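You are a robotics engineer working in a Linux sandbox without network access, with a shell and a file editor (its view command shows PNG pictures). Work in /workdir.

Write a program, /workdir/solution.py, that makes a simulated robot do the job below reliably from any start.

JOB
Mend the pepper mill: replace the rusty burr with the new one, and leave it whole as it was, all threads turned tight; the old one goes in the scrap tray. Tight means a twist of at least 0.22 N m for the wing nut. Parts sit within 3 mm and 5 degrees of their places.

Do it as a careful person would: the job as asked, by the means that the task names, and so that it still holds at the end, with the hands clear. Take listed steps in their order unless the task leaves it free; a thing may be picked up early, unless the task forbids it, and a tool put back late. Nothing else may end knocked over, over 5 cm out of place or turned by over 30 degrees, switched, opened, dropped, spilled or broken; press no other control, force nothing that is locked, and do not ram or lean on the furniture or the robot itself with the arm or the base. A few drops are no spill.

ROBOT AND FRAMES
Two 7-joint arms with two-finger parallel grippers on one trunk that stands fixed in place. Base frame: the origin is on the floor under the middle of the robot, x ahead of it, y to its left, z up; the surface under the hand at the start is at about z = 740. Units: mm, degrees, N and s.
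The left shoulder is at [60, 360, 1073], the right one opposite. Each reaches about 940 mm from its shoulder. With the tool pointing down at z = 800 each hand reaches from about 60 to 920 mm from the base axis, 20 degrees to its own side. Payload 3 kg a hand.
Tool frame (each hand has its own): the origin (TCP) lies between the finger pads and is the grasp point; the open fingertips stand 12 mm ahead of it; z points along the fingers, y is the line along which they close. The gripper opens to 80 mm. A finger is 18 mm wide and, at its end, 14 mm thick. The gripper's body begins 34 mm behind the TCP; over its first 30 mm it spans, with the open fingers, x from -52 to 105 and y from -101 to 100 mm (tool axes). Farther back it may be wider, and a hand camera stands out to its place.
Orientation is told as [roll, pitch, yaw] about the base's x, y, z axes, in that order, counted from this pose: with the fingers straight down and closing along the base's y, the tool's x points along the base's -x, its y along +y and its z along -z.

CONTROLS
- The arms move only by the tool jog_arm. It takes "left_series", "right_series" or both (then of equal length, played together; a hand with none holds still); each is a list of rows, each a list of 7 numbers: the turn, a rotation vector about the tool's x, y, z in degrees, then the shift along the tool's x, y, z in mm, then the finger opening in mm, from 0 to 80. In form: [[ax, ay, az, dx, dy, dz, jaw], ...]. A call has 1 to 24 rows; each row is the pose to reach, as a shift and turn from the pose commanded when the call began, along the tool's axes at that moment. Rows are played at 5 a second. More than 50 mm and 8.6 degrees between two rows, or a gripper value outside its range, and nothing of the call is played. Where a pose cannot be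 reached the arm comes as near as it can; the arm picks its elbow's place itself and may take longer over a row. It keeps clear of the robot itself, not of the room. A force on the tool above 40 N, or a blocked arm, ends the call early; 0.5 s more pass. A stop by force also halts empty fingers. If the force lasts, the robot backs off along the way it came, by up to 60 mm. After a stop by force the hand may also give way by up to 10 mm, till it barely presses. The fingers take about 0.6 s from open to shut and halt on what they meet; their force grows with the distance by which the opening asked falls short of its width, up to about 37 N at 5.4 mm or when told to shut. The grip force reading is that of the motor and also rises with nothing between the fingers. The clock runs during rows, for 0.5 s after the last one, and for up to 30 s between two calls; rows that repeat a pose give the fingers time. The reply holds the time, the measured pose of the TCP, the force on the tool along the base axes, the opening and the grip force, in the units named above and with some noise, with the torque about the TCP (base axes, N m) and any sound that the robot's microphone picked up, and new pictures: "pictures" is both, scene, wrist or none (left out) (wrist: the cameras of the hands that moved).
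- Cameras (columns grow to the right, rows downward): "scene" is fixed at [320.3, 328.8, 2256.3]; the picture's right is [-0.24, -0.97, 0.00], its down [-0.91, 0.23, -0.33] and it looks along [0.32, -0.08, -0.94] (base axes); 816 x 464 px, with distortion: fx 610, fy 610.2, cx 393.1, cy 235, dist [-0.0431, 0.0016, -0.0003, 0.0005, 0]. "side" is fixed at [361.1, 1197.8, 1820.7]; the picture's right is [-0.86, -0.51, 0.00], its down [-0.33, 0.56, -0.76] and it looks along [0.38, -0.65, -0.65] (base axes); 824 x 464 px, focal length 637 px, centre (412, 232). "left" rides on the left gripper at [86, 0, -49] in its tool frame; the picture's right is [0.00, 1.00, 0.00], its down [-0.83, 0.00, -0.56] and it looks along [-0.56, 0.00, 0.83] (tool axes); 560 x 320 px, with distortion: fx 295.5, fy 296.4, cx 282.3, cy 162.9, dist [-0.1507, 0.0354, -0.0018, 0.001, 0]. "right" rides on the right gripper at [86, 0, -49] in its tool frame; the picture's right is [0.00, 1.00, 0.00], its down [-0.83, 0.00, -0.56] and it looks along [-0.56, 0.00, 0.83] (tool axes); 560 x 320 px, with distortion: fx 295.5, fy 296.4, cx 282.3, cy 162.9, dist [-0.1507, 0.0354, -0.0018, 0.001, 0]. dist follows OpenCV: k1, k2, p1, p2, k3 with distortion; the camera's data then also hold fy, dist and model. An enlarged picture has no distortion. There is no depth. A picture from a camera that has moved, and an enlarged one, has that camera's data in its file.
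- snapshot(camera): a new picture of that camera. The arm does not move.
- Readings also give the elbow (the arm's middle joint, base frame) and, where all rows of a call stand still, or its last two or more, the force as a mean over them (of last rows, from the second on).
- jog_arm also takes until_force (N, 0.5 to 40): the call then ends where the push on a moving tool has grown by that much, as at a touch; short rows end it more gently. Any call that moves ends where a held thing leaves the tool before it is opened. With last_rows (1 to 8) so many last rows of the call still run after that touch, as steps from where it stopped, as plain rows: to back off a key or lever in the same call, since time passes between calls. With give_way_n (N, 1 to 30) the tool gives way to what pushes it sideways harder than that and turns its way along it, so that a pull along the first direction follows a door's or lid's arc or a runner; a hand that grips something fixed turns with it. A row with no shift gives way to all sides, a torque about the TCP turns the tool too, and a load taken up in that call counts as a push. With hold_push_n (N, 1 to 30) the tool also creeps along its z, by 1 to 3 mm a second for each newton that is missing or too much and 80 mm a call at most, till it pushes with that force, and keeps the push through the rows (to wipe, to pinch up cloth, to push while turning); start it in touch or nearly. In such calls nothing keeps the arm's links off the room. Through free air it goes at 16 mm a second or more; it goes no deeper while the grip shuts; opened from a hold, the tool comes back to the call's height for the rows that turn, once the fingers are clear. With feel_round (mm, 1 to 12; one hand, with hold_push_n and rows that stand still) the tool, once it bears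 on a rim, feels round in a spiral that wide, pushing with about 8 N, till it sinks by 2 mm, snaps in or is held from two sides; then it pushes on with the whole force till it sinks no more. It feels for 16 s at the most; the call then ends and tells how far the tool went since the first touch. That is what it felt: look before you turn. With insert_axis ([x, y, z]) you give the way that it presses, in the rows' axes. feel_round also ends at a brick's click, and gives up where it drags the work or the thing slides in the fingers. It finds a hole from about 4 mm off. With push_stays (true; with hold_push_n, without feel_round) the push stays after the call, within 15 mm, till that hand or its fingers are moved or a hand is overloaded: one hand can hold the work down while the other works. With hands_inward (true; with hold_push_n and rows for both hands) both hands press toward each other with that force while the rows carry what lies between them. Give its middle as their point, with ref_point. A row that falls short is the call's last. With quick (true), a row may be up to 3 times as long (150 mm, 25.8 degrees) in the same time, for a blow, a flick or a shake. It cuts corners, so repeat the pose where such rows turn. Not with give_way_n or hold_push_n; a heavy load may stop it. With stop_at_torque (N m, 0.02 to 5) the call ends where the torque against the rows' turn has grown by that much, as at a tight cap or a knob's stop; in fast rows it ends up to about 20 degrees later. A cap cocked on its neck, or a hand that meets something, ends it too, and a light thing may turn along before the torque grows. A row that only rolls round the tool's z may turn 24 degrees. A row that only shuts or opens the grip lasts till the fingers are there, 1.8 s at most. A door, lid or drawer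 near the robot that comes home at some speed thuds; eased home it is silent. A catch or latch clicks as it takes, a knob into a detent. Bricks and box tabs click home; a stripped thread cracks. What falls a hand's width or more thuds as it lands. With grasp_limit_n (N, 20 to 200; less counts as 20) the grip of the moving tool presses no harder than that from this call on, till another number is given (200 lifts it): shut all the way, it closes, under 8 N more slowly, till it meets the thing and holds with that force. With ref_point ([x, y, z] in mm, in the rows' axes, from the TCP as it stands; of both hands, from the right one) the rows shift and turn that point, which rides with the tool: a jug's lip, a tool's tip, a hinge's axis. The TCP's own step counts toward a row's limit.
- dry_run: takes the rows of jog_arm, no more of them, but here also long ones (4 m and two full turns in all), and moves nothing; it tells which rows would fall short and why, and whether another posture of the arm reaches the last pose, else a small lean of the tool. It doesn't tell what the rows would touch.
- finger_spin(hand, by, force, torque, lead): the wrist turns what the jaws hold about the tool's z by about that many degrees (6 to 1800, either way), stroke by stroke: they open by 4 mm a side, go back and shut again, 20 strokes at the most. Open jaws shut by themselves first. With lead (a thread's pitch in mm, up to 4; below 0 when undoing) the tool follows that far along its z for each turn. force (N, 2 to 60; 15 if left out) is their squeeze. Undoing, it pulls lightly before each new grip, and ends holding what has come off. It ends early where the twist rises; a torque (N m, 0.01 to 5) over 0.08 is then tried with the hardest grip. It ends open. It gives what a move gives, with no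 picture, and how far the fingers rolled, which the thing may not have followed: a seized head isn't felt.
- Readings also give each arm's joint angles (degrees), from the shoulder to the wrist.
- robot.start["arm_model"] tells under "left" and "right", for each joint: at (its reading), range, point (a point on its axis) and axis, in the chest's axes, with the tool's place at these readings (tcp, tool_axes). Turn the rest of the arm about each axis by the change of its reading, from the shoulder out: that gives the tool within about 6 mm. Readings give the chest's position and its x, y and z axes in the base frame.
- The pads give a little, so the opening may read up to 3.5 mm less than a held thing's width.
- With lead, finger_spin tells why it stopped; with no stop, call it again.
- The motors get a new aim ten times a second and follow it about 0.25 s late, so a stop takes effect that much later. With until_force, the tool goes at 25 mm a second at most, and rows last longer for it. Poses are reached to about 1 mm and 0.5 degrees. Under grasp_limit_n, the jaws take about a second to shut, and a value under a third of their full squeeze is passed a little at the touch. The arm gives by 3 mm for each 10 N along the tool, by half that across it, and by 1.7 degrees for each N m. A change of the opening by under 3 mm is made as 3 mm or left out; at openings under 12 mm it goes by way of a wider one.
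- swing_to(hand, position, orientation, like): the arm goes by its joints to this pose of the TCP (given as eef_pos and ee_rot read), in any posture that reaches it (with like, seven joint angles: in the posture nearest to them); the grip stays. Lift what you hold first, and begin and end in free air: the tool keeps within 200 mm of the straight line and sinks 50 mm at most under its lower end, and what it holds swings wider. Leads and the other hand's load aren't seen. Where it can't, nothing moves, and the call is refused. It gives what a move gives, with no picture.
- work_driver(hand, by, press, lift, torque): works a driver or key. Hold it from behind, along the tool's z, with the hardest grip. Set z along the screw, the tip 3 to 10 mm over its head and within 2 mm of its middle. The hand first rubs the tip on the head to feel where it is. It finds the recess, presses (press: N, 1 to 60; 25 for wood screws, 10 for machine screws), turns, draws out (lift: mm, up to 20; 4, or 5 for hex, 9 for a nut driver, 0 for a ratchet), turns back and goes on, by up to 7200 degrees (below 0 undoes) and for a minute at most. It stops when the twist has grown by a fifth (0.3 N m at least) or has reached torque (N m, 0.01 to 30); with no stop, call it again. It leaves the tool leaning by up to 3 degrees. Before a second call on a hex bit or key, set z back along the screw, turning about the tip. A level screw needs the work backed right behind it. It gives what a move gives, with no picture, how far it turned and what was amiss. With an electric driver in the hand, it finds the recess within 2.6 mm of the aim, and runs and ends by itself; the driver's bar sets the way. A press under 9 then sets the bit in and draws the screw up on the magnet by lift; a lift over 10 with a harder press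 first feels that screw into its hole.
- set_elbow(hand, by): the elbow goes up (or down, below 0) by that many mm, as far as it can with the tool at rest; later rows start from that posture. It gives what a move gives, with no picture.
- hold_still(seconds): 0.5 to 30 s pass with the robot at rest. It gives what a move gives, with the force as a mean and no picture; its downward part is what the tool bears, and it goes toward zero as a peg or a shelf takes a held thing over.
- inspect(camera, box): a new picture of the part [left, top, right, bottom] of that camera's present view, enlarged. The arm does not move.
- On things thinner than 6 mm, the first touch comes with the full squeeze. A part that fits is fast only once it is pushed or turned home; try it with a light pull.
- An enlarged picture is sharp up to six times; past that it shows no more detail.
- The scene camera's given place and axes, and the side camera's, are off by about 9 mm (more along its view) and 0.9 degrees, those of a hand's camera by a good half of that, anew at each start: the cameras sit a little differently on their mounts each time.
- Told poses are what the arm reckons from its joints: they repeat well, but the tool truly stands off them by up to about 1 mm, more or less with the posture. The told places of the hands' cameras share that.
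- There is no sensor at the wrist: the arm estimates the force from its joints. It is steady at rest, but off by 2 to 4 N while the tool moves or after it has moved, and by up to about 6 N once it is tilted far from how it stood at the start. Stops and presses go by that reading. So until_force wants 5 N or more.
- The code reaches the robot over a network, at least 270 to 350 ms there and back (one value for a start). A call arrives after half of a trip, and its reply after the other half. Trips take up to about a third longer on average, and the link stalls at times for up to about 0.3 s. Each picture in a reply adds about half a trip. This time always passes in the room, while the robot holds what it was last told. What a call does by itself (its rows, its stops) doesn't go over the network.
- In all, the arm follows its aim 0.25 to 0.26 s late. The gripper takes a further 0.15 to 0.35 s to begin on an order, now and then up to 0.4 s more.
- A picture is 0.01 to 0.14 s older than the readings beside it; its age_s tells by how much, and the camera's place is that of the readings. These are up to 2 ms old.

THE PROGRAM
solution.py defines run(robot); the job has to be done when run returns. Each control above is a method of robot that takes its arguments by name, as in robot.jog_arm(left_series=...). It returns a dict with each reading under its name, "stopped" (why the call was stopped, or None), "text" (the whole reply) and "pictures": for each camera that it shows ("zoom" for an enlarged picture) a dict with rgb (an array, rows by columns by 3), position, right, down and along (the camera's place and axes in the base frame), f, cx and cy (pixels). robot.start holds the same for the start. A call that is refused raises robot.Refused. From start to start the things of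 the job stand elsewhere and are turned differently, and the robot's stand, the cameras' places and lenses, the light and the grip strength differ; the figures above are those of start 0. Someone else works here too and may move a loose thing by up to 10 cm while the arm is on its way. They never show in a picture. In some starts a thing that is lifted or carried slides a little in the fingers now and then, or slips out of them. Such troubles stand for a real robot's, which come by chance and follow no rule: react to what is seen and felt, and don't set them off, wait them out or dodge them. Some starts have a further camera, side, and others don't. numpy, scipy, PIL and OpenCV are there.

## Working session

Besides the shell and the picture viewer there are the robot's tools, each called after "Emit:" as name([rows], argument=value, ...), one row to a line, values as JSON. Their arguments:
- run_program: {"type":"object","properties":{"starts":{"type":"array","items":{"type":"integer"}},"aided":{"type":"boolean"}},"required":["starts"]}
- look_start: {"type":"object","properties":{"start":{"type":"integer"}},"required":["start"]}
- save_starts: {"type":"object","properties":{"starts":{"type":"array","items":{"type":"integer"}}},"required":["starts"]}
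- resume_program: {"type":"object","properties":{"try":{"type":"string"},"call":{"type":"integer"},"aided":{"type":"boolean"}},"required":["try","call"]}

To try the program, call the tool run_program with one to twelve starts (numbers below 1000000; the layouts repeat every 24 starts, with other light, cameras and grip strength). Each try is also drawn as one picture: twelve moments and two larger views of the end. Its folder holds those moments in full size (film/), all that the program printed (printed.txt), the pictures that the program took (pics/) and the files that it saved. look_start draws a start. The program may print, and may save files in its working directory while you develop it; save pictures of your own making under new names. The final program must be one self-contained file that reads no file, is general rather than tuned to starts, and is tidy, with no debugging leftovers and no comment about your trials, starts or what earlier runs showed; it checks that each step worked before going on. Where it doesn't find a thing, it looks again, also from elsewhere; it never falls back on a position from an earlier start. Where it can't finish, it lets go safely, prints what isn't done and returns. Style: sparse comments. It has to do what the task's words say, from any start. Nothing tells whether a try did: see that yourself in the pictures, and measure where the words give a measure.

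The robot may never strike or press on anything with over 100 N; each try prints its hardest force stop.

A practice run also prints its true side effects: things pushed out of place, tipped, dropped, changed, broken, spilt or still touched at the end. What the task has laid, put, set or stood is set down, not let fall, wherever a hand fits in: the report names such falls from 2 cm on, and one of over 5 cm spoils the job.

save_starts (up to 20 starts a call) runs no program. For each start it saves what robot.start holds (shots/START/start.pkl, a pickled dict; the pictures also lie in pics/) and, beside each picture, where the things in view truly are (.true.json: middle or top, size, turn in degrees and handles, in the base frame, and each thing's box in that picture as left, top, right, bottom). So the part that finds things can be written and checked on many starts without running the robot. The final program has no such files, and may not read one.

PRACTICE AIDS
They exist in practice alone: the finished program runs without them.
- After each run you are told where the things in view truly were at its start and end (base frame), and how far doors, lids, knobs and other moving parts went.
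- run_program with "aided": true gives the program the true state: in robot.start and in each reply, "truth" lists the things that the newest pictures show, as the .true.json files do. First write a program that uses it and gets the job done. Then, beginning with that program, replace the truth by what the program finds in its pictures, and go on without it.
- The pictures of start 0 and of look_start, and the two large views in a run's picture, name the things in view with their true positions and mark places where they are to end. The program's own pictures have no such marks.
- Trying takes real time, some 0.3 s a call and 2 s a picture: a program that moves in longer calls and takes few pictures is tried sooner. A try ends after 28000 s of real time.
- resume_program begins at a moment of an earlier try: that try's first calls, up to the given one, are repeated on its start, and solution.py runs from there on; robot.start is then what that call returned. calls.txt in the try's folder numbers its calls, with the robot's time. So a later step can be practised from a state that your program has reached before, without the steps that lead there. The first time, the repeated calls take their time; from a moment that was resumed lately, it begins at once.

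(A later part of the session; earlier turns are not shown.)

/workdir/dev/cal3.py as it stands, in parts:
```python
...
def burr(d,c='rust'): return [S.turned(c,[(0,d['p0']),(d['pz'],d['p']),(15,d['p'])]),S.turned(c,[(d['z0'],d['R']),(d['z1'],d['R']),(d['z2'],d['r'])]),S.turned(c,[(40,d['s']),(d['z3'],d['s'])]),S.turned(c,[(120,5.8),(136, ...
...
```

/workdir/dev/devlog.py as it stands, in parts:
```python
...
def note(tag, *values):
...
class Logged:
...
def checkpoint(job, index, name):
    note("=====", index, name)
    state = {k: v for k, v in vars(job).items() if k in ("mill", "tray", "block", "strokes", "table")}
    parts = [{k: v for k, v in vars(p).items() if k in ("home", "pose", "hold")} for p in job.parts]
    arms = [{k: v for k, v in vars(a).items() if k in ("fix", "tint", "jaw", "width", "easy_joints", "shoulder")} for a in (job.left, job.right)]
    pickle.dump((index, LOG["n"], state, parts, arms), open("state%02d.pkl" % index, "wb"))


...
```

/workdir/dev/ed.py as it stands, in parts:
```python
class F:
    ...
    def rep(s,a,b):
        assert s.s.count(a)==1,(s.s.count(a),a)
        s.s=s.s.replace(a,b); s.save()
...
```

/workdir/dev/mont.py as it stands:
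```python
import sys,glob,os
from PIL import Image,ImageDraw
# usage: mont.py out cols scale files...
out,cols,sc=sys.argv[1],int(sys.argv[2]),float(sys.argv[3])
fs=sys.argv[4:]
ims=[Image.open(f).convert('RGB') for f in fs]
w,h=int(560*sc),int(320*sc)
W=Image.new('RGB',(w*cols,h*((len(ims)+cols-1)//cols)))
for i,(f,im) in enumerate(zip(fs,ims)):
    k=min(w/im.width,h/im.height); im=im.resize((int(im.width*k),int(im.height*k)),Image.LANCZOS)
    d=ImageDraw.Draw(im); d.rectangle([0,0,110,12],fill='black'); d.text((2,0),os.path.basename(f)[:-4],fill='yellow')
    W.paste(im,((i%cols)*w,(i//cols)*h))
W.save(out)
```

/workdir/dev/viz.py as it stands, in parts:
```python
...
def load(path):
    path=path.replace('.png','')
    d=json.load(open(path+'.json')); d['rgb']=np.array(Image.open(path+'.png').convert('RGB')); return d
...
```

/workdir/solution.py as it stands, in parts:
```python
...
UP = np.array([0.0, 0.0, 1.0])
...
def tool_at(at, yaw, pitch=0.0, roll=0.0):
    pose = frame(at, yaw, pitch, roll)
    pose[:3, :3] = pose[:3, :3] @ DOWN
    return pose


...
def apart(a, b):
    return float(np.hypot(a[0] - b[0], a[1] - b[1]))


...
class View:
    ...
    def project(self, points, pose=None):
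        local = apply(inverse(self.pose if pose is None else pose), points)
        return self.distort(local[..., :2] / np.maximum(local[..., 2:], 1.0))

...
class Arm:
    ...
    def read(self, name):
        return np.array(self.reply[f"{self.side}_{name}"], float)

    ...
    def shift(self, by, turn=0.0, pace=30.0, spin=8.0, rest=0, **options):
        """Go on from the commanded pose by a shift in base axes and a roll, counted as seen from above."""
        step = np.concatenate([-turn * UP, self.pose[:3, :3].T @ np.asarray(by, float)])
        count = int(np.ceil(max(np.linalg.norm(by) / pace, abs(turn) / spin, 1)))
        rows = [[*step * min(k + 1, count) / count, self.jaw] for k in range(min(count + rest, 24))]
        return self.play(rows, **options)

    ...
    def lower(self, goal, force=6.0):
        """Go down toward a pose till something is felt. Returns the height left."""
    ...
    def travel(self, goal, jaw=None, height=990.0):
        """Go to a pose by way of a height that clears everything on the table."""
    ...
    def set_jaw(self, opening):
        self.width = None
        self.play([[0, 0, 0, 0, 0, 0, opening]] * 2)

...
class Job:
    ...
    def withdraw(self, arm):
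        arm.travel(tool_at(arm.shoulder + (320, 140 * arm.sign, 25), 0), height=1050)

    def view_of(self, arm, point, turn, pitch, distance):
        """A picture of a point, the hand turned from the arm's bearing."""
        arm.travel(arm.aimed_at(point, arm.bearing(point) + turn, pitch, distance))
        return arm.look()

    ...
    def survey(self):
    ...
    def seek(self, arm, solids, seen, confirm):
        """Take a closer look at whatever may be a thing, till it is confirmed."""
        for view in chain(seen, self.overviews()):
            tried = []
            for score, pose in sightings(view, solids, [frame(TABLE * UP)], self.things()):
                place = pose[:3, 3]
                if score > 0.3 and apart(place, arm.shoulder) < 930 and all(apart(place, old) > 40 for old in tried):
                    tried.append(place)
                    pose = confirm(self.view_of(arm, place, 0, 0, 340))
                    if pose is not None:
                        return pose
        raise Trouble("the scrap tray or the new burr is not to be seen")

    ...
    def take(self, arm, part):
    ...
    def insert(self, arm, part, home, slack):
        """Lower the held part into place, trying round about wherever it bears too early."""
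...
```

```bash
cd /workdir; for s in 2 3 5 6; do echo "--- $s"; cut -c1-190 runs/028_start$s/log.txt | grep  'SLIP\|STOP\|SOUND\|hex\|=====\|hold\|tight\|missed' | cut -c1-150 | tail -32; done
```

```text
--- 2
   0    0.0 ===== 0 find the mill, the tray and the new burr
  27   59.6 ===== 1 take off the crank
  44   92.6 hold crank T[1.5 0.2 11.7 | 0.4 3.3 179.5] 0.98 [1.6 -0.2 -11.7 | -0.5 3.2 0.5] [0.0 -0.0 -13.5 | -0.1 -0.1 0.0]
  50  102.1 ===== 2 take off the first wing nut
  93  219.6 hold wing nut T[0.2 0.2 14.8 | -0.6 -1.0 0.0] 0.83 [0.1 -0.2 -14.8 | 0.8 -1.1 180.0] [-0.0 -0.0 -13.6 | 0.2 -0.1 180.0]
  99  229.0 ===== 3 take off the second wing nut
 141  343.5 hold wing nut T[0.1 0.2 14.5 | -0.8 -0.9 1.2] 0.83 [0.1 -0.1 -14.5 | 0.5 -0.8 178.8] [0.0 0.1 -13.6 | -0.3 0.1 180.0]
 147  353.6 ===== 4 take off the bridge
 164  384.3 hold bridge T[0.1 -0.4 24.4 | 0.7 -0.2 0.5] 0.95 [0.0 0.4 -24.4 | -0.6 -0.4 179.5] [-0.1 -0.0 -25.0 | 0.1 -0.2 180.0]
 170  393.7 ===== 5 take off the hopper
 187  425.6 hold hopper T[48.1 41.8 52.9 | 1.7 43.9 -0.0] 0.68 [-2.9 -41.9 -71.4 | -1.7 -0.8 -179.9] [-1.6 -44.1 -70.0 | 0.1 0.3 -179.9]
 193  435.2 ===== 6 lay the rusty burr in the tray
 220  494.6 ===== 7 put in the new burr
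 234  519.2 hold new burr T[43.7 -0.1 93.8 | -0.0 25.0 -0.0] 0.58 [-0.0 -0.6 -103.5 | 0.4 -0.0 -179.8] [0.0 -0.7 -104.0 | 0.4 -0.0 -179.8]
 243  533.8 ===== 8 put on the hopper
 257  557.2 hold hopper T[50.4 34.4 57.2 | 7.3 42.6 -0.7] 0.74 [-5.1 -34.4 -76.1 | -7.8 -2.6 -179.5] [-2.2 -44.0 -70.0 | 0.0 -0.2 -180.0]
 259  560.1 STOP stopped in row 2 (left hand): the held thing left the tool; the commanded pose is now the measured one
 259  560.1 SOUND 0]]
 260  561.7 SLIPPED hopper [800.2 118.8 941.1 | 0.2 -0.0 -90.3]
--- 3
 138  338.1 hold wing nut T[0.3 -0.3 13.1 | 0.5 1.2 -0.1] 0.89 [0.3 0.2 -13.1 | -0.4 1.3 -179.9] [0.0 -0.0 -13.6 | 0.1 0.1 180.0]
 144  347.5 ===== 4 take off the bridge
 161  378.8 hold bridge T[0.8 -0.2 24.6 | 0.4 0.1 0.1] 0.96 [0.8 0.3 -24.6 | -0.5 -0.1 179.9] [-0.1 0.0 -25.0 | -0.1 -0.2 180.0]
 167  388.4 ===== 5 take off the hopper
 181  416.9 hold hopper T[48.5 42.8 51.7 | -0.0 44.0 -1.4] 0.70 [-2.2 -42.8 -70.8 | -0.9 -1.0 -179.0] [-2.0 -44.0 -70.0 | 0.0 0.0 180.0]
 187  426.1 ===== 6 lay the rusty burr in the tray
 214  485.4 ===== 7 put in the new burr
 228  510.5 hold new burr T[43.8 0.2 93.9 | -0.0 25.0 0.0] 0.52 [0.2 0.0 -103.6 | -0.1 0.1 180.0] [0.2 0.2 -104.0 | -0.1 0.1 180.0]
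 237  526.2 ===== 8 put on the hopper
 248  547.9 hold hopper T[49.0 42.5 51.8 | 0.6 44.4 -0.8] 0.83 [-1.9 -43.1 -70.9 | -0.7 -0.8 -178.9] [-1.9 -44.6 -69.6 | 0.5 -0.2 -179.5]
 258  567.7 ===== 9 put on the bridge
 272  591.7 hold bridge T[-1.4 -0.2 25.2 | 0.2 -0.6 -0.3] 0.90 [-1.4 0.0 -25.2 | 0.1 -0.6 -179.7] [0.0 -0.1 -25.0 | 0.3 0.0 180.0]
 281  607.2 ===== 10 screw on the first wing nut
 297  636.6 hold wing nut T[0.1 -0.1 12.4 | 0.1 0.9 0.0] 0.79 [0.1 0.1 -12.4 | -0.1 1.0 180.0] [0.0 -0.0 -13.3 | 0.0 0.1 -180.0]
 350  784.2 tight 0.46 0.00
 361  802.0 tight 0.73 -0.13
 365  807.1 ===== 11 screw on the second wing nut
 380  833.6 hold wing nut T[-0.2 -0.1 12.5 | 0.2 1.4 0.1] 0.84 [-0.1 0.1 -12.5 | -0.5 1.7 179.9] [0.1 0.1 -13.3 | -0.3 0.3 180.0]
 384  839.6 hold wing nut T[-0.6 -0.1 13.1 | 0.1 1.3 0.3] 0.82 [-0.9 0.0 -13.1 | -0.0 -0.2 179.7] [-0.5 0.0 -12.4 | -0.1 -0.1 179.9]
 435  963.1 tight 0.51 0.02
 446  985.5 tight 0.81 -0.01
 450  990.5 ===== 12 tighten the first wing nut again
 461 1008.6 tight 1.12 -0.04
 463 1011.2 ===== 13 tighten the second wing nut again
 481 1039.6 tight 0.98 -0.05
 483 1042.2 ===== 14 square the spindle
 487 1049.8 hex 8.70 [800.6 120.9 928. ]
 488 1051.1 hex 8.70 [800.5 120.8 928.1]
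 490 1054.4 hex 8.70 [800.8 121.3 928.4]
 491 1055.4 hex 8.70 [800.8 121.3 928.4]
 494 1059.4 ===== 15 put on the crank
 508 1084.2 hold crank T[-0.0 -0.5 13.8 | -0.4 -0.1 -179.7] 0.73 [-0.0 0.5 -13.8 | 0.5 -0.3 -0.3] [0.0 0.0 -13.5 | 0.1 -0.2 0.0]
--- 5
   0    0.0 ===== 0 find the mill, the tray and the new burr
  27   57.1 ===== 1 take off the crank
  43   92.1 hold crank T[0.3 0.1 11.5 | 0.0 7.2 178.6] 0.99 [0.3 -0.1 -11.5 | -0.1 7.3 1.4] [-0.0 -0.0 -13.5 | -0.1 0.1 0.0]
  49  102.2 ===== 2 take off the first wing nut
  92  223.9 hold wing nut T[0.4 0.4 16.8 | -0.8 -0.5 0.0] 0.95 [0.4 -0.4 -16.8 | 0.9 -0.4 180.0] [0.0 -0.0 -13.6 | 0.1 0.1 180.0]
  98  234.3 ===== 3 take off the second wing nut
 137  344.9 STOP stopped in row 1 (left hand): the held thing left the tool; the commanded pose is now the measured one
 138  346.5 SLIPPED wing nut [796.8 59.9 944.1 | -0.3 0.1 77.8]
--- 6
   0    0.0 ===== 0 find the mill, the tray and the new burr
  27   59.9 ===== 1 take off the crank
  41   89.7 STOP stopped in row 11 (left hand): the held thing left the tool; the commanded pose is now the measured one
  41   89.7 SOUND [0.0001, -0.0002, 1.0]]
  42   91.4 SLIPPED crank [712.4 480.4 944.8 | -0.0 -0.2 19.9]
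```

```bash
cd /workdir; tail -22 runs/028_start5/log.txt | cut -c1-170; tail -30 runs/028_start6/log.txt | cut -c1-170; cat dev/viz.py; cat runs/028_start5/picorder.txt | tail -8 | tr '\n' ' '; python dev/over.py 028_start5 $(tail -6 runs/028_start5/picorder.txt)
```

```text
 101  240.5 place for wing nut [639.7 364.3 740.1 | 0.0 0.0 70.4]
 104  246.4 sighted wing nut [799.8 59.1 882.1 | 0.0 0.0 -90.0] 0.58 [799.6 59.3 882.1 | 0.0 0.0 -89.9]
 110  256.4 clasp wing nut 15.40 T[800.4 58.4 898.3 | 0.1 0.0 -89.7] T[799.8 59.1 898.1 | 0.0 0.0 -90.0]
 111  259.4 undo 0 -0.08 [800.4  61.3 898.8] 15.40
 113  266.4 undo 1 0.27 [800.4  61.1 898.8] 15.70
 115  273.2 undo 2 0.38 [800.4  61.1 898.9] 15.70
 117  279.9 undo 3 1.08 [800.6  61.3 899.2] 15.70
 119  286.7 undo 4 -0.12 [800.2  61.1 899. ] 16.10
 121  293.3 undo 5 0.38 [800.5  61.3 899.5] 16.10
 123  300.0 undo 6 0.27 [800.6  61.4 900.4] 16.10
 125  307.0 undo 7 -0.12 [800.4  61.2 901. ] 16.10
 127  313.6 undo 8 -0.42 [800.3  61.8 901.5] 16.10
 129  320.8 undo 9 0.38 [800.3  61.  902.3] 16.10
 131  327.6 undo 10 0.17 [800.4  61.1 902.5] 16.10
 133  334.6 undo 11 0.38 [800.6  61.1 903.4] 16.10
 135  342.0 undo 12 4.98 [800.2  58.2 908.6] 16.10
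 137  344.9 STOP stopped in row 1 (left hand): the held thing left the tool; the commanded pose is now the measured one
 138  346.5 SLIPPED wing nut [796.8 59.9 944.1 | -0.3 0.1 77.8]
 139  346.5       truth wing nut (714.0, -8.0, 747.0) 148.00 120 (734.0, 760.0)
 143  355.2 search wing nut [713.4 -5.3 740.1 | 0.0 0.0 167.5] 0.39 0.51
 143  355.2 search wing nut [713.4 -5.3 740.1 | 0.0 0.0 -12.5] 0.39 0.51
 143  355.2 search wing nut [942.5 -28.6 740.1 | 0.0 0.0 0.0] 0.54 0.38
  86  203.2 search crank [685.1 433.4 740.6 | 0.0 0.0 -179.3] 0.17 0.39
  86  203.2 search crank [317.6 396.4 740.6 | 0.0 0.0 30.0] 0.00 0.25
  86  203.2 search crank [350.7 375.8 740.6 | 0.0 0.0 90.0] 0.00 0.24
  88  209.1 search crank [613.1 435.2 740.6 | 0.0 0.0 -0.9] 0.55 0.61
  92  221.0 sighted crank [609.5 433.0 740.6 | 0.0 0.0 -0.6] 0.26 [613.1 435.2 740.6 | 0.0 0.0 -0.9]
  96  231.3 search crank [686.7 433.2 740.6 | 0.0 0.0 -179.7] 0.28 0.43
  96  231.3 search crank [685.7 449.3 740.6 | 0.0 0.0 -165.0] 0.00 0.38
  96  231.3 search crank [648.4 887.8 740.6 | 0.0 0.0 -90.0] 0.00 0.10
  96  231.3 search crank [663.7 890.9 740.6 | 0.0 0.0 -105.0] 0.00 0.10
  98  235.4 search crank [612.2 429.4 740.6 | 0.0 0.0 18.9] 0.43 0.40
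  98  235.4 search crank [685.0 433.4 740.6 | 0.0 0.0 -179.3] 0.17 0.39
  98  235.4 search crank [318.6 396.9 740.6 | 0.0 0.0 30.0] 0.00 0.25
  98  235.4 search crank [344.6 453.4 740.6 | 0.0 0.0 -75.0] 0.00 0.24
 100  241.3 search crank [613.0 435.2 740.6 | 0.0 0.0 -1.0] 0.55 0.60
 104  253.3 sighted crank [609.2 432.9 740.6 | 0.0 0.0 -0.6] 0.26 [613.0 435.2 740.6 | 0.0 0.0 -1.0]
 108  263.5 search crank [686.9 433.1 740.6 | 0.0 0.0 -179.7] 0.30 0.43
 108  263.5 search crank [686.6 448.9 740.6 | 0.0 0.0 -165.0] 0.00 0.39
 110  267.7 search crank [691.0 435.1 740.6 | 0.0 0.0 180.0] 0.00 0.40
 110  267.7 search crank [612.4 429.6 740.6 | 0.0 0.0 18.8] 0.40 0.40
 110  267.7 search crank [317.8 397.0 740.6 | 0.0 0.0 30.0] 0.00 0.25
 110  267.7 search crank [351.0 376.6 740.6 | 0.0 0.0 90.0] 0.00 0.24
 112  273.4 search crank [613.2 435.2 740.6 | 0.0 0.0 -1.0] 0.55 0.62
 116  285.4 sighted crank [609.2 432.8 740.6 | 0.0 0.0 -0.6] 0.27 [613.2 435.2 740.6 | 0.0 0.0 -1.0]
 120  295.7 search crank [686.7 433.1 740.6 | 0.0 0.0 -179.8] 0.29 0.44
 120  295.7 search crank [686.3 449.0 740.6 | 0.0 0.0 -165.0] 0.00 0.40
 122  299.8 search crank [612.2 429.7 740.6 | 0.0 0.0 19.0] 0.43 0.40
 122  299.8 search crank [684.7 433.4 740.6 | 0.0 0.0 -179.3] 0.17 0.40
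 122  299.8 search crank [317.8 395.2 740.6 | 0.0 0.0 30.0] 0.00 0.25
 122  299.8 search crank [351.1 374.7 740.6 | 0.0 0.0 90.0] 0.00 0.24
 124  305.6 search crank [613.1 435.4 740.6 | 0.0 0.0 -1.0] 0.53 0.62
import json,numpy as np,cv2
from PIL import Image
def load(path):
    path=path.replace('.png','')
    d=json.load(open(path+'.json')); d['rgb']=np.array(Image.open(path+'.png').convert('RGB')); return d
def draw(S,view,items,k=2,others=()):
    im=cv2.resize(view.rgb.astype(np.uint8),None,fx=k,fy=k,interpolation=cv2.INTER_CUBIC)
    for solids,pose in items:
        pts,n,c=S.outline(view,solids,pose,others)
        if not len(pts): continue
        px=view.project(S.apply(pose,pts)); off,f=S.edges(view,px,n,c,3.0)
        for p,o,ff in zip(px,off,f):
            q=((p+0.5)*k-0.5)*16
            cv2.circle(im,(int(q[0]),int(q[1])),14,(0,255,255) if ff and abs(o)<1.5 else (255,0,255),-1,cv2.LINE_AA,4)
    return im
def sheet(ims,out,cols=2):
    h=max(i.shape[0] for i in ims); w=max(i.shape[1] for i in ims)
    W=np.zeros((h*((len(ims)+cols-1)//cols),w*cols,3),np.uint8)
    for j,i in enumerate(ims): W[(j//cols)*h:(j//cols)*h+i.shape[0],(j%cols)*w:(j%cols)*w+i.shape[1]]=i
    Image.fromarray(W).save(out)
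def lib():
    import types,glob
    S=types.ModuleType('S')
    src=''.join(open(f).read() for f in sorted(glob.glob('/workdir/dev/src/*.py')))
    open('/tmp/S_all.py','w').write(src)
    exec(compile(src,'/tmp/S_all.py','exec'),S.__dict__); return S
56 92 101 104 139 143 144 145 
```

View /tmp/m1.png

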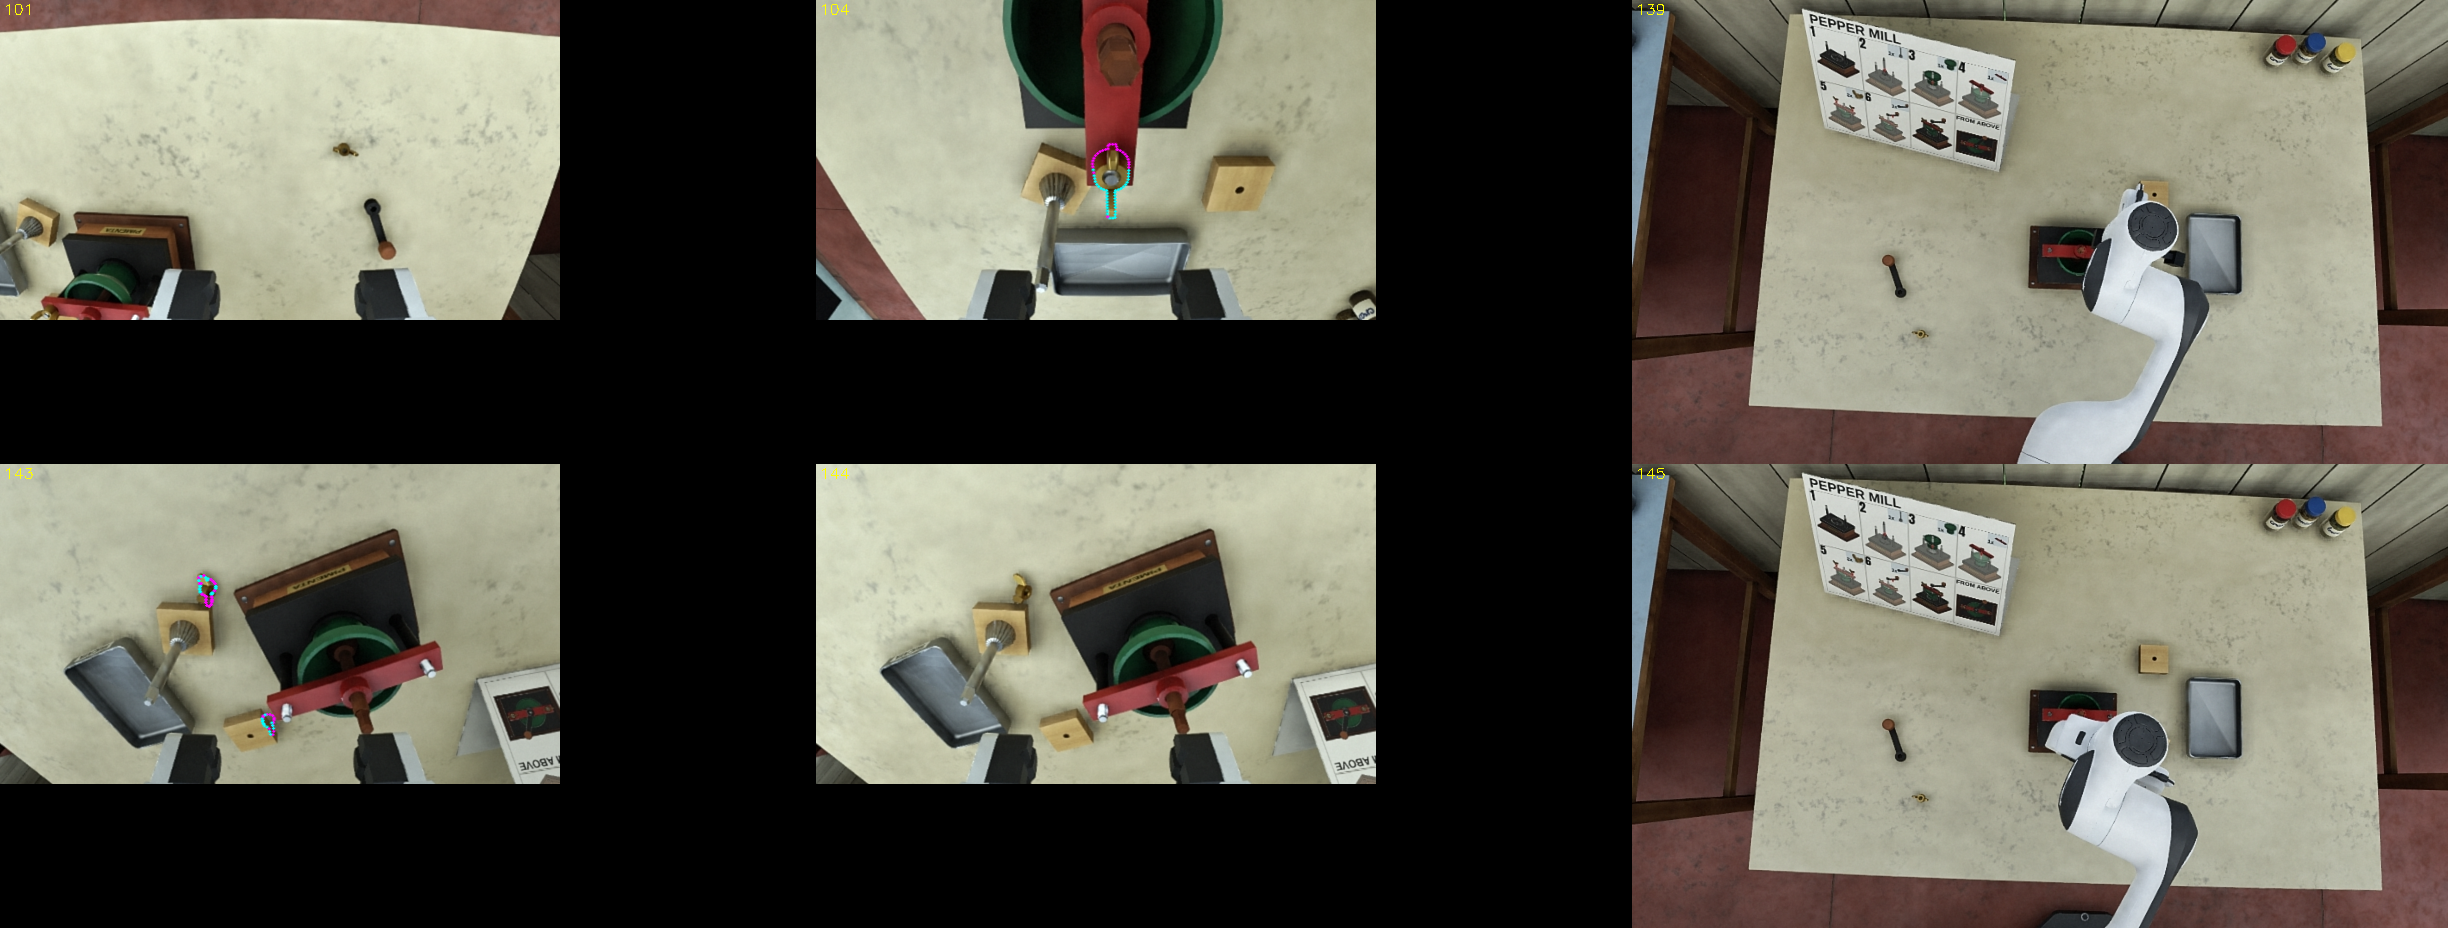

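```bash
cd /workdir; f=$(ls runs/*/pics/*zoom*.json | head -1); echo $f; cat $f; echo; grep -l "dry_run" runs/*/calls.txt | head; for r in $(grep -l "dry_run" runs/*/calls.txt | head -2); do d=$(dirname $r); head -c 1500 $d/printed.txt; done; cat dev/ed.py; python - <<'E'
import pickle
s=pickle.load(open('shots/0/start.pkl','rb')); print(s['arm_model']['left']); print(s.keys())
E
```

```text
runs/003_start0/pics/001_zoom.json
{"position": [361.1, 1197.8, 1820.7], "right": [-0.8622, -0.5065, 0.0], "down": [-0.3303, 0.5622, -0.7582], "along": [0.384, -0.6537, -0.6521], "f": 1137.5, "cx": 665.4, "cy": 128.5, "age_s": 0.121}
runs/003_start0/calls.txt
left [800, 120, 960] [0, 0, 0] every row is in reach
left [800, 120, 1050] [0, 0, 0] every row is in reach
left [800, 60, 960] [0, 0, 0] every row is in reach
left [820, -195, 800] [0, 0, 0] left hand would fall short: row 1 (row 1: the arm is stretched; short by 161.0 mm and 0.0 degrees; no clear posture reaches the last pose from here)
left [780, -150, 800] [0, 0, 0] left hand would fall short: row 1 (row 1: the arm is stretched; short by 94.0 mm and 0.0 degrees; no clear posture reaches the last pose from here)
left [820, -195, 900] [0, 0, 0] left hand would fall short: row 1 (row 1: the arm is stretched; short by 155.0 mm and 0.0 degrees; no clear posture reaches the last pose from here)
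left [900, -40, 870] [0, 0, 0] left hand would fall short: row 1 (row 1: the arm is stretched; short by 139.0 mm and 0.0 degrees; no clear posture reaches the last pose from here)
left [716, -80, 950] [0, 0, 0] every row is in reach
left [788, -58, 950] [0, 0, 0] left hand would fall short: row 1 (row 1: the arm is stretched; short by 41.0 mm and 0.0 degrees; no clear posture reaches the last pose from here; it does with the tool turned by [-21.0, -21.0, 0.0] degrees about the base axes)
right [800, 120, 960] [0, 0, 0] right hand would fall short: row 1 (row 1: the arm is stretched; short by 100.0 mm and 0.0 degrees; no clear posture reaches the last pose from here)
right [800, 120, 880] [0, 0, 0] right hand would fall short: row 1 (row 1: the arm is stretched; short by 96.0 mm and 0.0 declass F:
    def __init__(s,name):
        import glob
        s.p=glob.glob('/workdir/dev/src/%s*.py'%name)[0] if name[0].isdigit() else '/workdir/dev/'+name
        s.s=open(s.p).read()
    def rep(s,a,b):
        assert s.s.count(a)==1,(s.s.count(a),a)
        s.s=s.s.replace(a,b); s.save()
    def between(s,a,b,new):
        i=s.s.index(a); j=s.s.index(b,i+1) if b else len(s.s); s.s=s.s[:i]+new+s.s[j:]; s.save()
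    def save(s): open(s.p,'w').write(s.s)
{'at': [8.26, -14.0, 8.36, 131.91, 2.31, 62.05, 15.29], 'range': [[-164.0, 164.0], [-99.0, 99.0], [-164.0, 164.0], [6.0, 174.0], [-164.0, 164.0], [-33.0, 179.0], [-209.0, 119.0]], 'point': [[60.0, 360.0, 0.0], [60.0, 360.0, 0.0], [-15.7, 371.0, 306.6], [61.0, 347.7, 326.4], [424.4, 244.9, 218.6], [424.4, 244.9, 218.6], [509.2, 221.7, 111.5]], 'axis': [[0.0, 0.0, -1.0], [0.1437, 0.9896, 0.0], [0.2394, -0.0348, -0.9703], [0.2817, 0.9589, 0.0352], [-0.8514, 0.2329, 0.47], [0.2636, 0.9646, -0.0004], [0.0016, 0.0, 1.0]], 'slides': [False, False, False, False, False, False, False], 'tcp': [509.0, 221.7, 11.5], 'tool_axes': [[-1.0, -0.0001, 0.0016], [-0.0001, 1.0, 0.0], [-0.0016, 0.0, -1.0]]}
dict_keys(['stopped', 'text', 'time_s', 'left_eef_pos', 'left_ee_rot', 'left_contact_force', 'left_wrist_torque', 'left_finger_gap', 'left_grip_force', 'left_joint angles', 'left_elbow', 'right_eef_pos', 'right_ee_rot', 'right_contact_force', 'right_wrist_torque', 'right_finger_gap', 'right_grip_force', 'right_joint angles', 'right_elbow', 'chest position', 'chest axes', 'pictures', 'arm_model'])
```

```bash
cd /workdir; cat > dev/build.py <<'E'
"""build.py [final | RUN STEP] [+file.py ...]  (+file: appended dev code)"""
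import sys,glob,pickle,re
extra=[a[1:] for a in sys.argv[1:] if a[0]=='+']; args=[a for a in sys.argv[1:] if a[0]!='+']
src=''.join(open(f).read() for f in sorted(glob.glob('/workdir/dev/src/*.py')))
if args==['final']:
    src=''.join(l for l in src.splitlines(True) if '#DEV' not in l)
else:
    state=None
    if len(args)==2:
        raw=open(glob.glob('/workdir/runs/%s*/state%02d.pkl'%(args[0],int(args[1])))[0],'rb').read()
        print('resume at call',pickle.loads(raw)[1]); state=raw.hex()
    src+=open('/workdir/dev/devlog.py').read()+'\nRESUME=%r\n'%state
    for f in extra: src+='\n'+open('/workdir/dev/'+f).read()
compile(src,'solution.py','exec')
open('/workdir/solution.py','w').write(src); print(len(src.splitlines()),'lines')
E
python - <<'E'
import sys; sys.path.insert(0,'dev')
from ed import F
f=F('40')
f.rep("if score > 0.3 and apart(place, arm.shoulder) < 930 and all(","if score > 0.3 and 350 < apart(place, arm.shoulder) < 930 and place[0] > 350 and all(")
E
cat > dev/expA.py <<'E'
def run(robot):
    robot = Logged(robot)
    job = Job(robot)
    job.survey()
    checkpoint(job, 1, "x")
    arm = job.left
    if abs(job.block[0, 3] - 662) < 5:
        for pitch in (0, 40, 50, 60, 70, -25, -35, -45, -60):
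            arm.travel(tool_at((680, 450, 740 + 25 + max(0, -pitch - 25) * 1.5), 0, pitch), 40, height=850)
            arm.lower(tool_at((680, 450, 738), 0, pitch), force=6)
            note("touch", pitch, arm.pose, arm.read("contact_force"))
            arm.shift(40 * UP)
    job.take(arm, job.burr)
    arm.shift(30 * UP, pace=8)
    arm.travel(tool_at((700, 400, 940), 0, -25))
    arm.set_jaw(40)
    job.burr.arm = None
    robot.hold_still(seconds=3)
    job.withdraw(arm)
    r = robot.snapshot(camera="scene")
    spot = np.array([t["centre"] for t in r["truth"] if t["name"] == "burr"][0], float)
    if "side" in robot.start["pictures"]:
        robot.snapshot(camera="side")
    for turn, pitch in ((0, 5), (0, 34), (-80, 0), (70, 0)):
        view = job.view_of(arm, spot, turn, pitch, 340)
        c = view.project(spot)
        box = np.clip([*(c - 85), *(c + 85)], 0, [560, 320, 560, 320])
        r = robot.inspect(camera="left", box=[int(x) for x in box])
        print({k: (v.shape if k == "rgb" else v) for k, v in r["pictures"]["zoom"].items()}, r["text"][:300])
    r = robot.dry_run(left_series=[[0, 0, 0, 0, 0, 10, 40]])
    print(r)
    r = robot.dry_run(left_series=[[0, 100, 0, 0, 0, 10, 40]])
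    print(r)
E
python dev/build.py +expA.py
```

```text
1228 lines
```

Emit:
run_program(starts=[4,1,9], aided=true)

```text
start 4: the program crashed; ended at 85 s after 41 calls; force stops 0; side effects: none; picture: runs/029_start4/film.png
truly, at the start (base frame, mm): burr middle [662.0, -29.0, 813.0], turned -118.0 degrees; green hopper middle [800.0, 120.0, 840.0], turned -90.0 degrees; red bridge middle [800.0, 120.0, 883.0], turned -90.0 degrees; crank middle [833.0, 101.0, 927.0], turned -30.0 degrees; wing nut middle [800.0, 180.0, 892.0], turned -90.0 degrees; wing nut middle [800.0, 60.0, 892.0], turned -90.0 degrees; rusty burr middle [800.0, 120.0, 861.0], turned -90.0 degrees; scrap tray top [820.0, -195.0, 744.0], turned -90.0 degrees; spindle block middle [662.0, -29.0, 750.0], turned -118.0 degrees; scrap tray middle [820.0, -195.0, 754.0], turned -90.0 degrees
truly, at the end (base frame, mm): burr middle [662.0, -29.0, 813.0], turned -118.0 degrees; green hopper middle [800.0, 120.0, 840.0], turned -90.0 degrees; red bridge middle [800.0, 120.0, 883.0], turned -90.0 degrees; crank middle [833.0, 101.0, 927.0], turned -30.0 degrees; wing nut middle [800.0, 180.0, 892.0], turned -90.0 degrees; wing nut middle [800.0, 60.0, 892.0], turned -90.0 degrees; rusty burr middle [800.0, 120.0, 861.0], turned -90.0 degrees; scrap tray top [820.0, -195.0, 744.0], turned -90.0 degrees
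Traceback (most recent call last):
  File "solution.py", line 536, in go
    self.reply = self.robot.swing_to(hand=self.side, position=goal[:3, 3].tolist(),
                 ~~~~~~~~~~~~~~~~~~~^^^^^^^^^^^^^^^^^^^^^^^^^^^^^^^^^^^^^^^^^^^^^^^
  File "solution.py", line 1148, in call
    out = getattr(self._r, name)(**kw)
Refused: it found no way there; nothing moved

The above exception was the direct cause of the following exception:

Traceback (most recent call last):
  File "solution.py", line 1204, in run
    arm.travel(tool_at((680, 450, 740 + 25 + max(0, -pitch - 25) * 1.5), 0, pitch), 40, height=850)
    ~~~~~~~~~~^^^^^^^^^^^^^^^^^^^^^^^^^^^^^^^^^^^^^^^^^^^^^^^^^^^^^^^^^^^^^^^^^^^^^^^^^^^^^^^^^^^^^
  File "solution.py", line 564, in travel
    self.go(goal, jaw)
    ~~~~~~~^^^^^^^^^^^
  File "solution.py", line 539, in go
    raise Trouble(f"the {self.side} hand cannot get to {goal[:3, 3].round()}") from refusal
<run_path>.Trouble: the left hand cannot get to [680. 450. 765.]

start 1: the program ran to its end; ended at 135 s after 75 calls; force stops 0; side effects: none; picture: runs/029_start1/film.png
truly, at the start (base frame, mm): burr middle [701.0, -22.0, 813.0], turned -99.0 degrees; green hopper middle [800.0, 120.0, 840.0], turned -90.0 degrees; red bridge middle [800.0, 120.0, 883.0], turned -90.0 degrees; crank middle [833.0, 101.0, 927.0], turned -30.0 degrees; wing nut middle [800.0, 180.0, 892.0], turned -90.0 degrees; wing nut middle [800.0, 60.0, 892.0], turned -90.0 degrees; rusty burr middle [800.0, 120.0, 861.0], turned -90.0 degrees; scrap tray top [820.0, -195.0, 744.0], turned -90.0 degrees; spindle block middle [701.0, -22.0, 750.0], turned -99.0 degrees; scrap tray middle [820.0, -195.0, 754.0], turned -90.0 degrees
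truly, at the end (base frame, mm): burr middle [701.0, 400.0, 808.0], turned -80.0 degrees; green hopper middle [800.0, 120.0, 840.0], turned -90.0 degrees; red bridge middle [800.0, 120.0, 883.0], turned -90.0 degrees; crank middle [833.0, 101.0, 927.0], turned -30.0 degrees; wing nut middle [800.0, 180.0, 892.0], turned -90.0 degrees; wing nut middle [800.0, 60.0, 892.0], turned -90.0 degrees; rusty burr middle [800.0, 120.0, 861.0], turned -90.0 degrees; scrap tray top [820.0, -195.0, 744.0], turned -90.0 degrees; spindle block middle [701.0, -22.0, 750.0], turned -99.0 degrees
 400.0, 808.0], 'size': [38.0, 38.0, 136.0], 'yaw': -80.0, 'tilt': 0, 'foot_top_z': [740.0, 876.0]}, {'name': 'green hopper', 'centre': [800.0, 120.0, 840.0], 'size': [92.0, 92.0, 64.0], 'yaw': -90.0, 'tilt': 0, 'foot_top_z': [808.0, 872.0]}, {'name': 'red bridge', 'centre': [800.0, 120.0, 883.0], 'size': [148.0, 24.0, 22.0], 'yaw': -90.0, 'tilt': 0, 'foot_top_z': [872.0, 894.0]}, {'name': 'crank', 'centre': [833.0, 101.0, 927.0], 'size': [97.0, 25.0, 34.0], 'yaw': -30.0, 'tilt': 3, 'foot_top_z': [908.0, 947.0]}, {'name': 'wing nut', 'centre': [800.0, 180.0, 892.0], 'size': [37.0, 18.0, 21.0], 'yaw': -90.0, 'tilt': 0, 'foot_top_z': [882.0, 903.0]}, {'name': 'wing nut', 'centre': [800.0, 60.0, 892.0], 'size': [37.0, 18.0, 21.0], 'yaw': -90.0, 'tilt': 0, 'foot_top_z': [882.0, 903.0]}, {'name': 'rusty burr', 'centre': [800.0, 120.0, 861.0], 'size': [38.0, 38.0, 136.0], 'yaw': -90.0, 'tilt': 0, 'foot_top_z': [793.0, 929.0]}, {'name': 'scrap tray', 'top': [820.0, -195.0, 744.0], 'size': [114.0, 174.0], 'yaw': -90.0}, {'name': 'spindle block', 'centre': [701.0, -22.0, 750.0], 'size': [64.0, 64.0, 20.0], 'yaw': -99.0, 'tilt': 0, 'foot_top_z': [740.0, 760.0]}], 'pictures': {}}
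{'stopped': None, 'text': 'every row is in reach', 'every row is in reach': '', 'truth': [{'name': 'burr', 'centre': [701.0, 400.0, 808.0], 'size': [38.0, 38.0, 136.0], 'yaw': -80.0, 'tilt': 0, 'foot_top_z': [740.0, 876.0]}, {'name': 'green hopper', 'centre': [800.0, 120.0, 840.0], 'size': [92.0, 92.0, 64.0], 'yaw': -90.0, 'tilt': 0, 'foot_top_z': [808.0, 872.0]}, {'name': 'red bridge', 'centre': [800.0, 120.0, 883.0], 'size': [148.0, 24.0, 22.0], 'yaw': -90.0, 'tilt': 0, 'foot_top_z': [872.0, 894.0]}, {'name': 'crank', 'centre': [833.0, 101.0, 927.0], 'size': [97.0, 25.0, 34.0], 'yaw': -30.0, 'tilt': 3, 'foot_top_z': [908.0, 947.0]}, {'name': 'wing nut', 'centre': [800.0, 180.0, 892.0], 'size': [37.0, 18.0, 21.0], 'yaw': -90.0, 'tilt': 0, 'foot_top_z': [882.0, 903.0]}, {'name': 'wing nut', 'centre': [800.0, 60.0, 892.0], 'size': [37.0, 18.0, 21.0], 'yaw': -90.0, 'tilt': 0, 'foot_top_z': [882.0, 903.0]}, {'name': 'rusty burr', 'centre': [800.0, 120.0, 861.0], 'size': [38.0, 38.0, 136.0], 'yaw': -90.0, 'tilt': 0, 'foot_top_z': [793.0, 929.0]}, {'name': 'scrap tray', 'top': [820.0, -195.0, 744.0], 'size': [114.0, 174.0], 'yaw': -90.0}, {'name': 'spindle block', 'centre': [701.0, -22.0, 750.0], 'size': [64.0, 64.0, 20.0], 'yaw': -99.0, 'tilt': 0, 'foot_top_z': [740.0, 760.0]}], 'pictures': {}}

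start 9: the program crashed; ended at 83 s after 41 calls; force stops 0; side effects: none; picture: runs/029_start9/film.png
truly, at the start (base frame, mm): burr middle [664.0, 42.0, 813.0], turned -116.0 degrees; green hopper middle [800.0, 120.0, 840.0], turned -90.0 degrees; red bridge middle [800.0, 120.0, 883.0], turned -90.0 degrees; crank middle [833.0, 101.0, 927.0], turned -30.0 degrees; wing nut middle [800.0, 180.0, 892.0], turned -90.0 degrees; wing nut middle [800.0, 60.0, 892.0], turned -90.0 degrees; rusty burr middle [800.0, 120.0, 861.0], turned -90.0 degrees; scrap tray top [820.0, -195.0, 744.0], turned -90.0 degrees; spindle block middle [664.0, 42.0, 750.0], turned -116.0 degrees
truly, at the end (base frame, mm): burr middle [664.0, 42.0, 813.0], turned -116.0 degrees; green hopper middle [800.0, 120.0, 840.0], turned -90.0 degrees; red bridge middle [800.0, 120.0, 883.0], turned -90.0 degrees; crank middle [833.0, 101.0, 927.0], turned -30.0 degrees; wing nut middle [800.0, 180.0, 892.0], turned -90.0 degrees; wing nut middle [800.0, 60.0, 892.0], turned -90.0 degrees; rusty burr middle [800.0, 120.0, 861.0], turned -90.0 degrees; scrap tray top [820.0, -195.0, 744.0], turned -90.0 degrees; spindle block middle [664.0, 42.0, 750.0], turned -116.0 degrees
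Traceback (most recent call last):
  File "solution.py", line 536, in go
    self.reply = self.robot.swing_to(hand=self.side, position=goal[:3, 3].tolist(),
                 ~~~~~~~~~~~~~~~~~~~^^^^^^^^^^^^^^^^^^^^^^^^^^^^^^^^^^^^^^^^^^^^^^^
  File "solution.py", line 1148, in call
    out = getattr(self._r, name)(**kw)
Refused: it found no way there; nothing moved

The above exception was the direct cause of the following exception:

Traceback (most recent call last):
  File "solution.py", line 1204, in run
    arm.travel(tool_at((680, 450, 740 + 25 + max(0, -pitch - 25) * 1.5), 0, pitch), 40, height=850)
    ~~~~~~~~~~^^^^^^^^^^^^^^^^^^^^^^^^^^^^^^^^^^^^^^^^^^^^^^^^^^^^^^^^^^^^^^^^^^^^^^^^^^^^^^^^^^^^^
  File "solution.py", line 564, in travel
    self.go(goal, jaw)
    ~~~~~~~^^^^^^^^^^^
  File "solution.py", line 539, in go
    raise Trouble(f"the {self.side} hand cannot get to {goal[:3, 3].round()}") from refusal
<run_path>.Trouble: the left hand cannot get to [680. 450. 765.]
```

```bash
cd /workdir; grep touch runs/029_start4/log.txt; tail -6 runs/029_start4/trace.txt | cut -c1-260; head -c 700 runs/029_start1/printed.txt; tail -c 9000 runs/029_start1/printed.txt | grep -o "'text': '[^']*'" ; ls runs/029_start1/pics/*.png | tail -10; python dev/mont.py /tmp/m1.png 4 1 $(ls runs/029_start1/pics/*.png | tail -8)
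```

```text
  31   70.2 touch 0 T[679.5 451.0 752.4 | 0.0 0.0 -0.2] [ 0.7  0.1 -0.9]
  37   80.6 touch 40 T[680.0 450.0 755.1 | 0.0 40.3 -0.3] [-0.6  1.4  3.4]
35 76.9 jog_arm l [679.8, 450.1, 764.6] [-0.1, 40.3, 0.1] F[1.2, 2.0, 2.3] T[-0.15, -0.22, 0.18] gap 40.0 
36 79.0 jog_arm l [680.0, 450.1, 755.1] [0.0, 40.3, 0.2] F[-1.5, 3.1, 3.4] T[-0.22, -0.19, 0.24] gap 40.0 stopped in row 7 (left hand): the force on the tool changed by as much as was asked; the commanded pose now li
37 80.6 jog_arm l [680.0, 450.0, 755.1] [0.0, 40.3, -0.3] F[-0.6, 1.4, 3.4] T[0.0, 0.01, 0.07] gap 40.0 stopped in row 3 (left hand): the force on the tool changed by as much as was asked; the commanded pose now li
38 81.8 jog_arm l [680.2, 450.0, 794.3] [-0.1, 40.2, -0.4] F[1.7, 2.1, 0.0] T[-0.23, 0.05, 0.1] gap 40.0 
39 83.3 jog_arm l [679.4, 450.3, 775.9] [0.1, 46.4, 0.1] F[0.8, 2.8, 0.8] T[-0.16, -0.04, 0.25] gap 40.0 
40 84.4 jog_arm l [679.3, 450.1, 776.1] [0.1, 46.5, 0.1] F[1.0, 2.7, 1.0] T[-0.16, -0.03, 0.24] gap 40.0 
{'position': array([ 536.1,  389.8, 1105.9]), 'right': array([-0.1,  1. ,  0. ]), 'down': array([0.9, 0.1, 0.5]), 'along': array([ 0.5,  0. , -0.9]), 'f': 540.4, 'cx': 271.0, 'cy': 156.5, 'age_s': 0.035, 'rgb': (318, 560, 3)} 1.83 times; it has an f, cx and cy of its own
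{'position': array([ 655.6,  398.1, 1148.5]), 'right': array([-0.1,  1. , -0. ]), 'down': array([1. , 0.1, 0. ]), 'along': array([ 0., -0., -1.]), 'f': 534.1, 'cx': 271.0, 'cy': 76.4, 'age_s': 0.028, 'rgb': (318, 560, 3)} 1.81 times; it has an f, cx and cy of its own
{'position': array([ 656.9,  585.6, 1089.7]), 'right': array([1. , 0.2, 0. ]), 'down': array([ 0.2, -0.8,  0.6]), 'along': array([ 0.1, -0.5, -0.8]), 'f': 540.7'text': 'every row is in reach'
'text': 'every row is in reach'
runs/029_start1/pics/076_scene.png
runs/029_start1/pics/077_side.png
runs/029_start1/pics/079_left.png
runs/029_start1/pics/080_zoom.png
runs/029_start1/pics/083_left.png
runs/029_start1/pics/084_zoom.png
runs/029_start1/pics/087_left.png
runs/029_start1/pics/088_zoom.png
runs/029_start1/pics/090_left.png
runs/029_start1/pics/092_zoom.png
```

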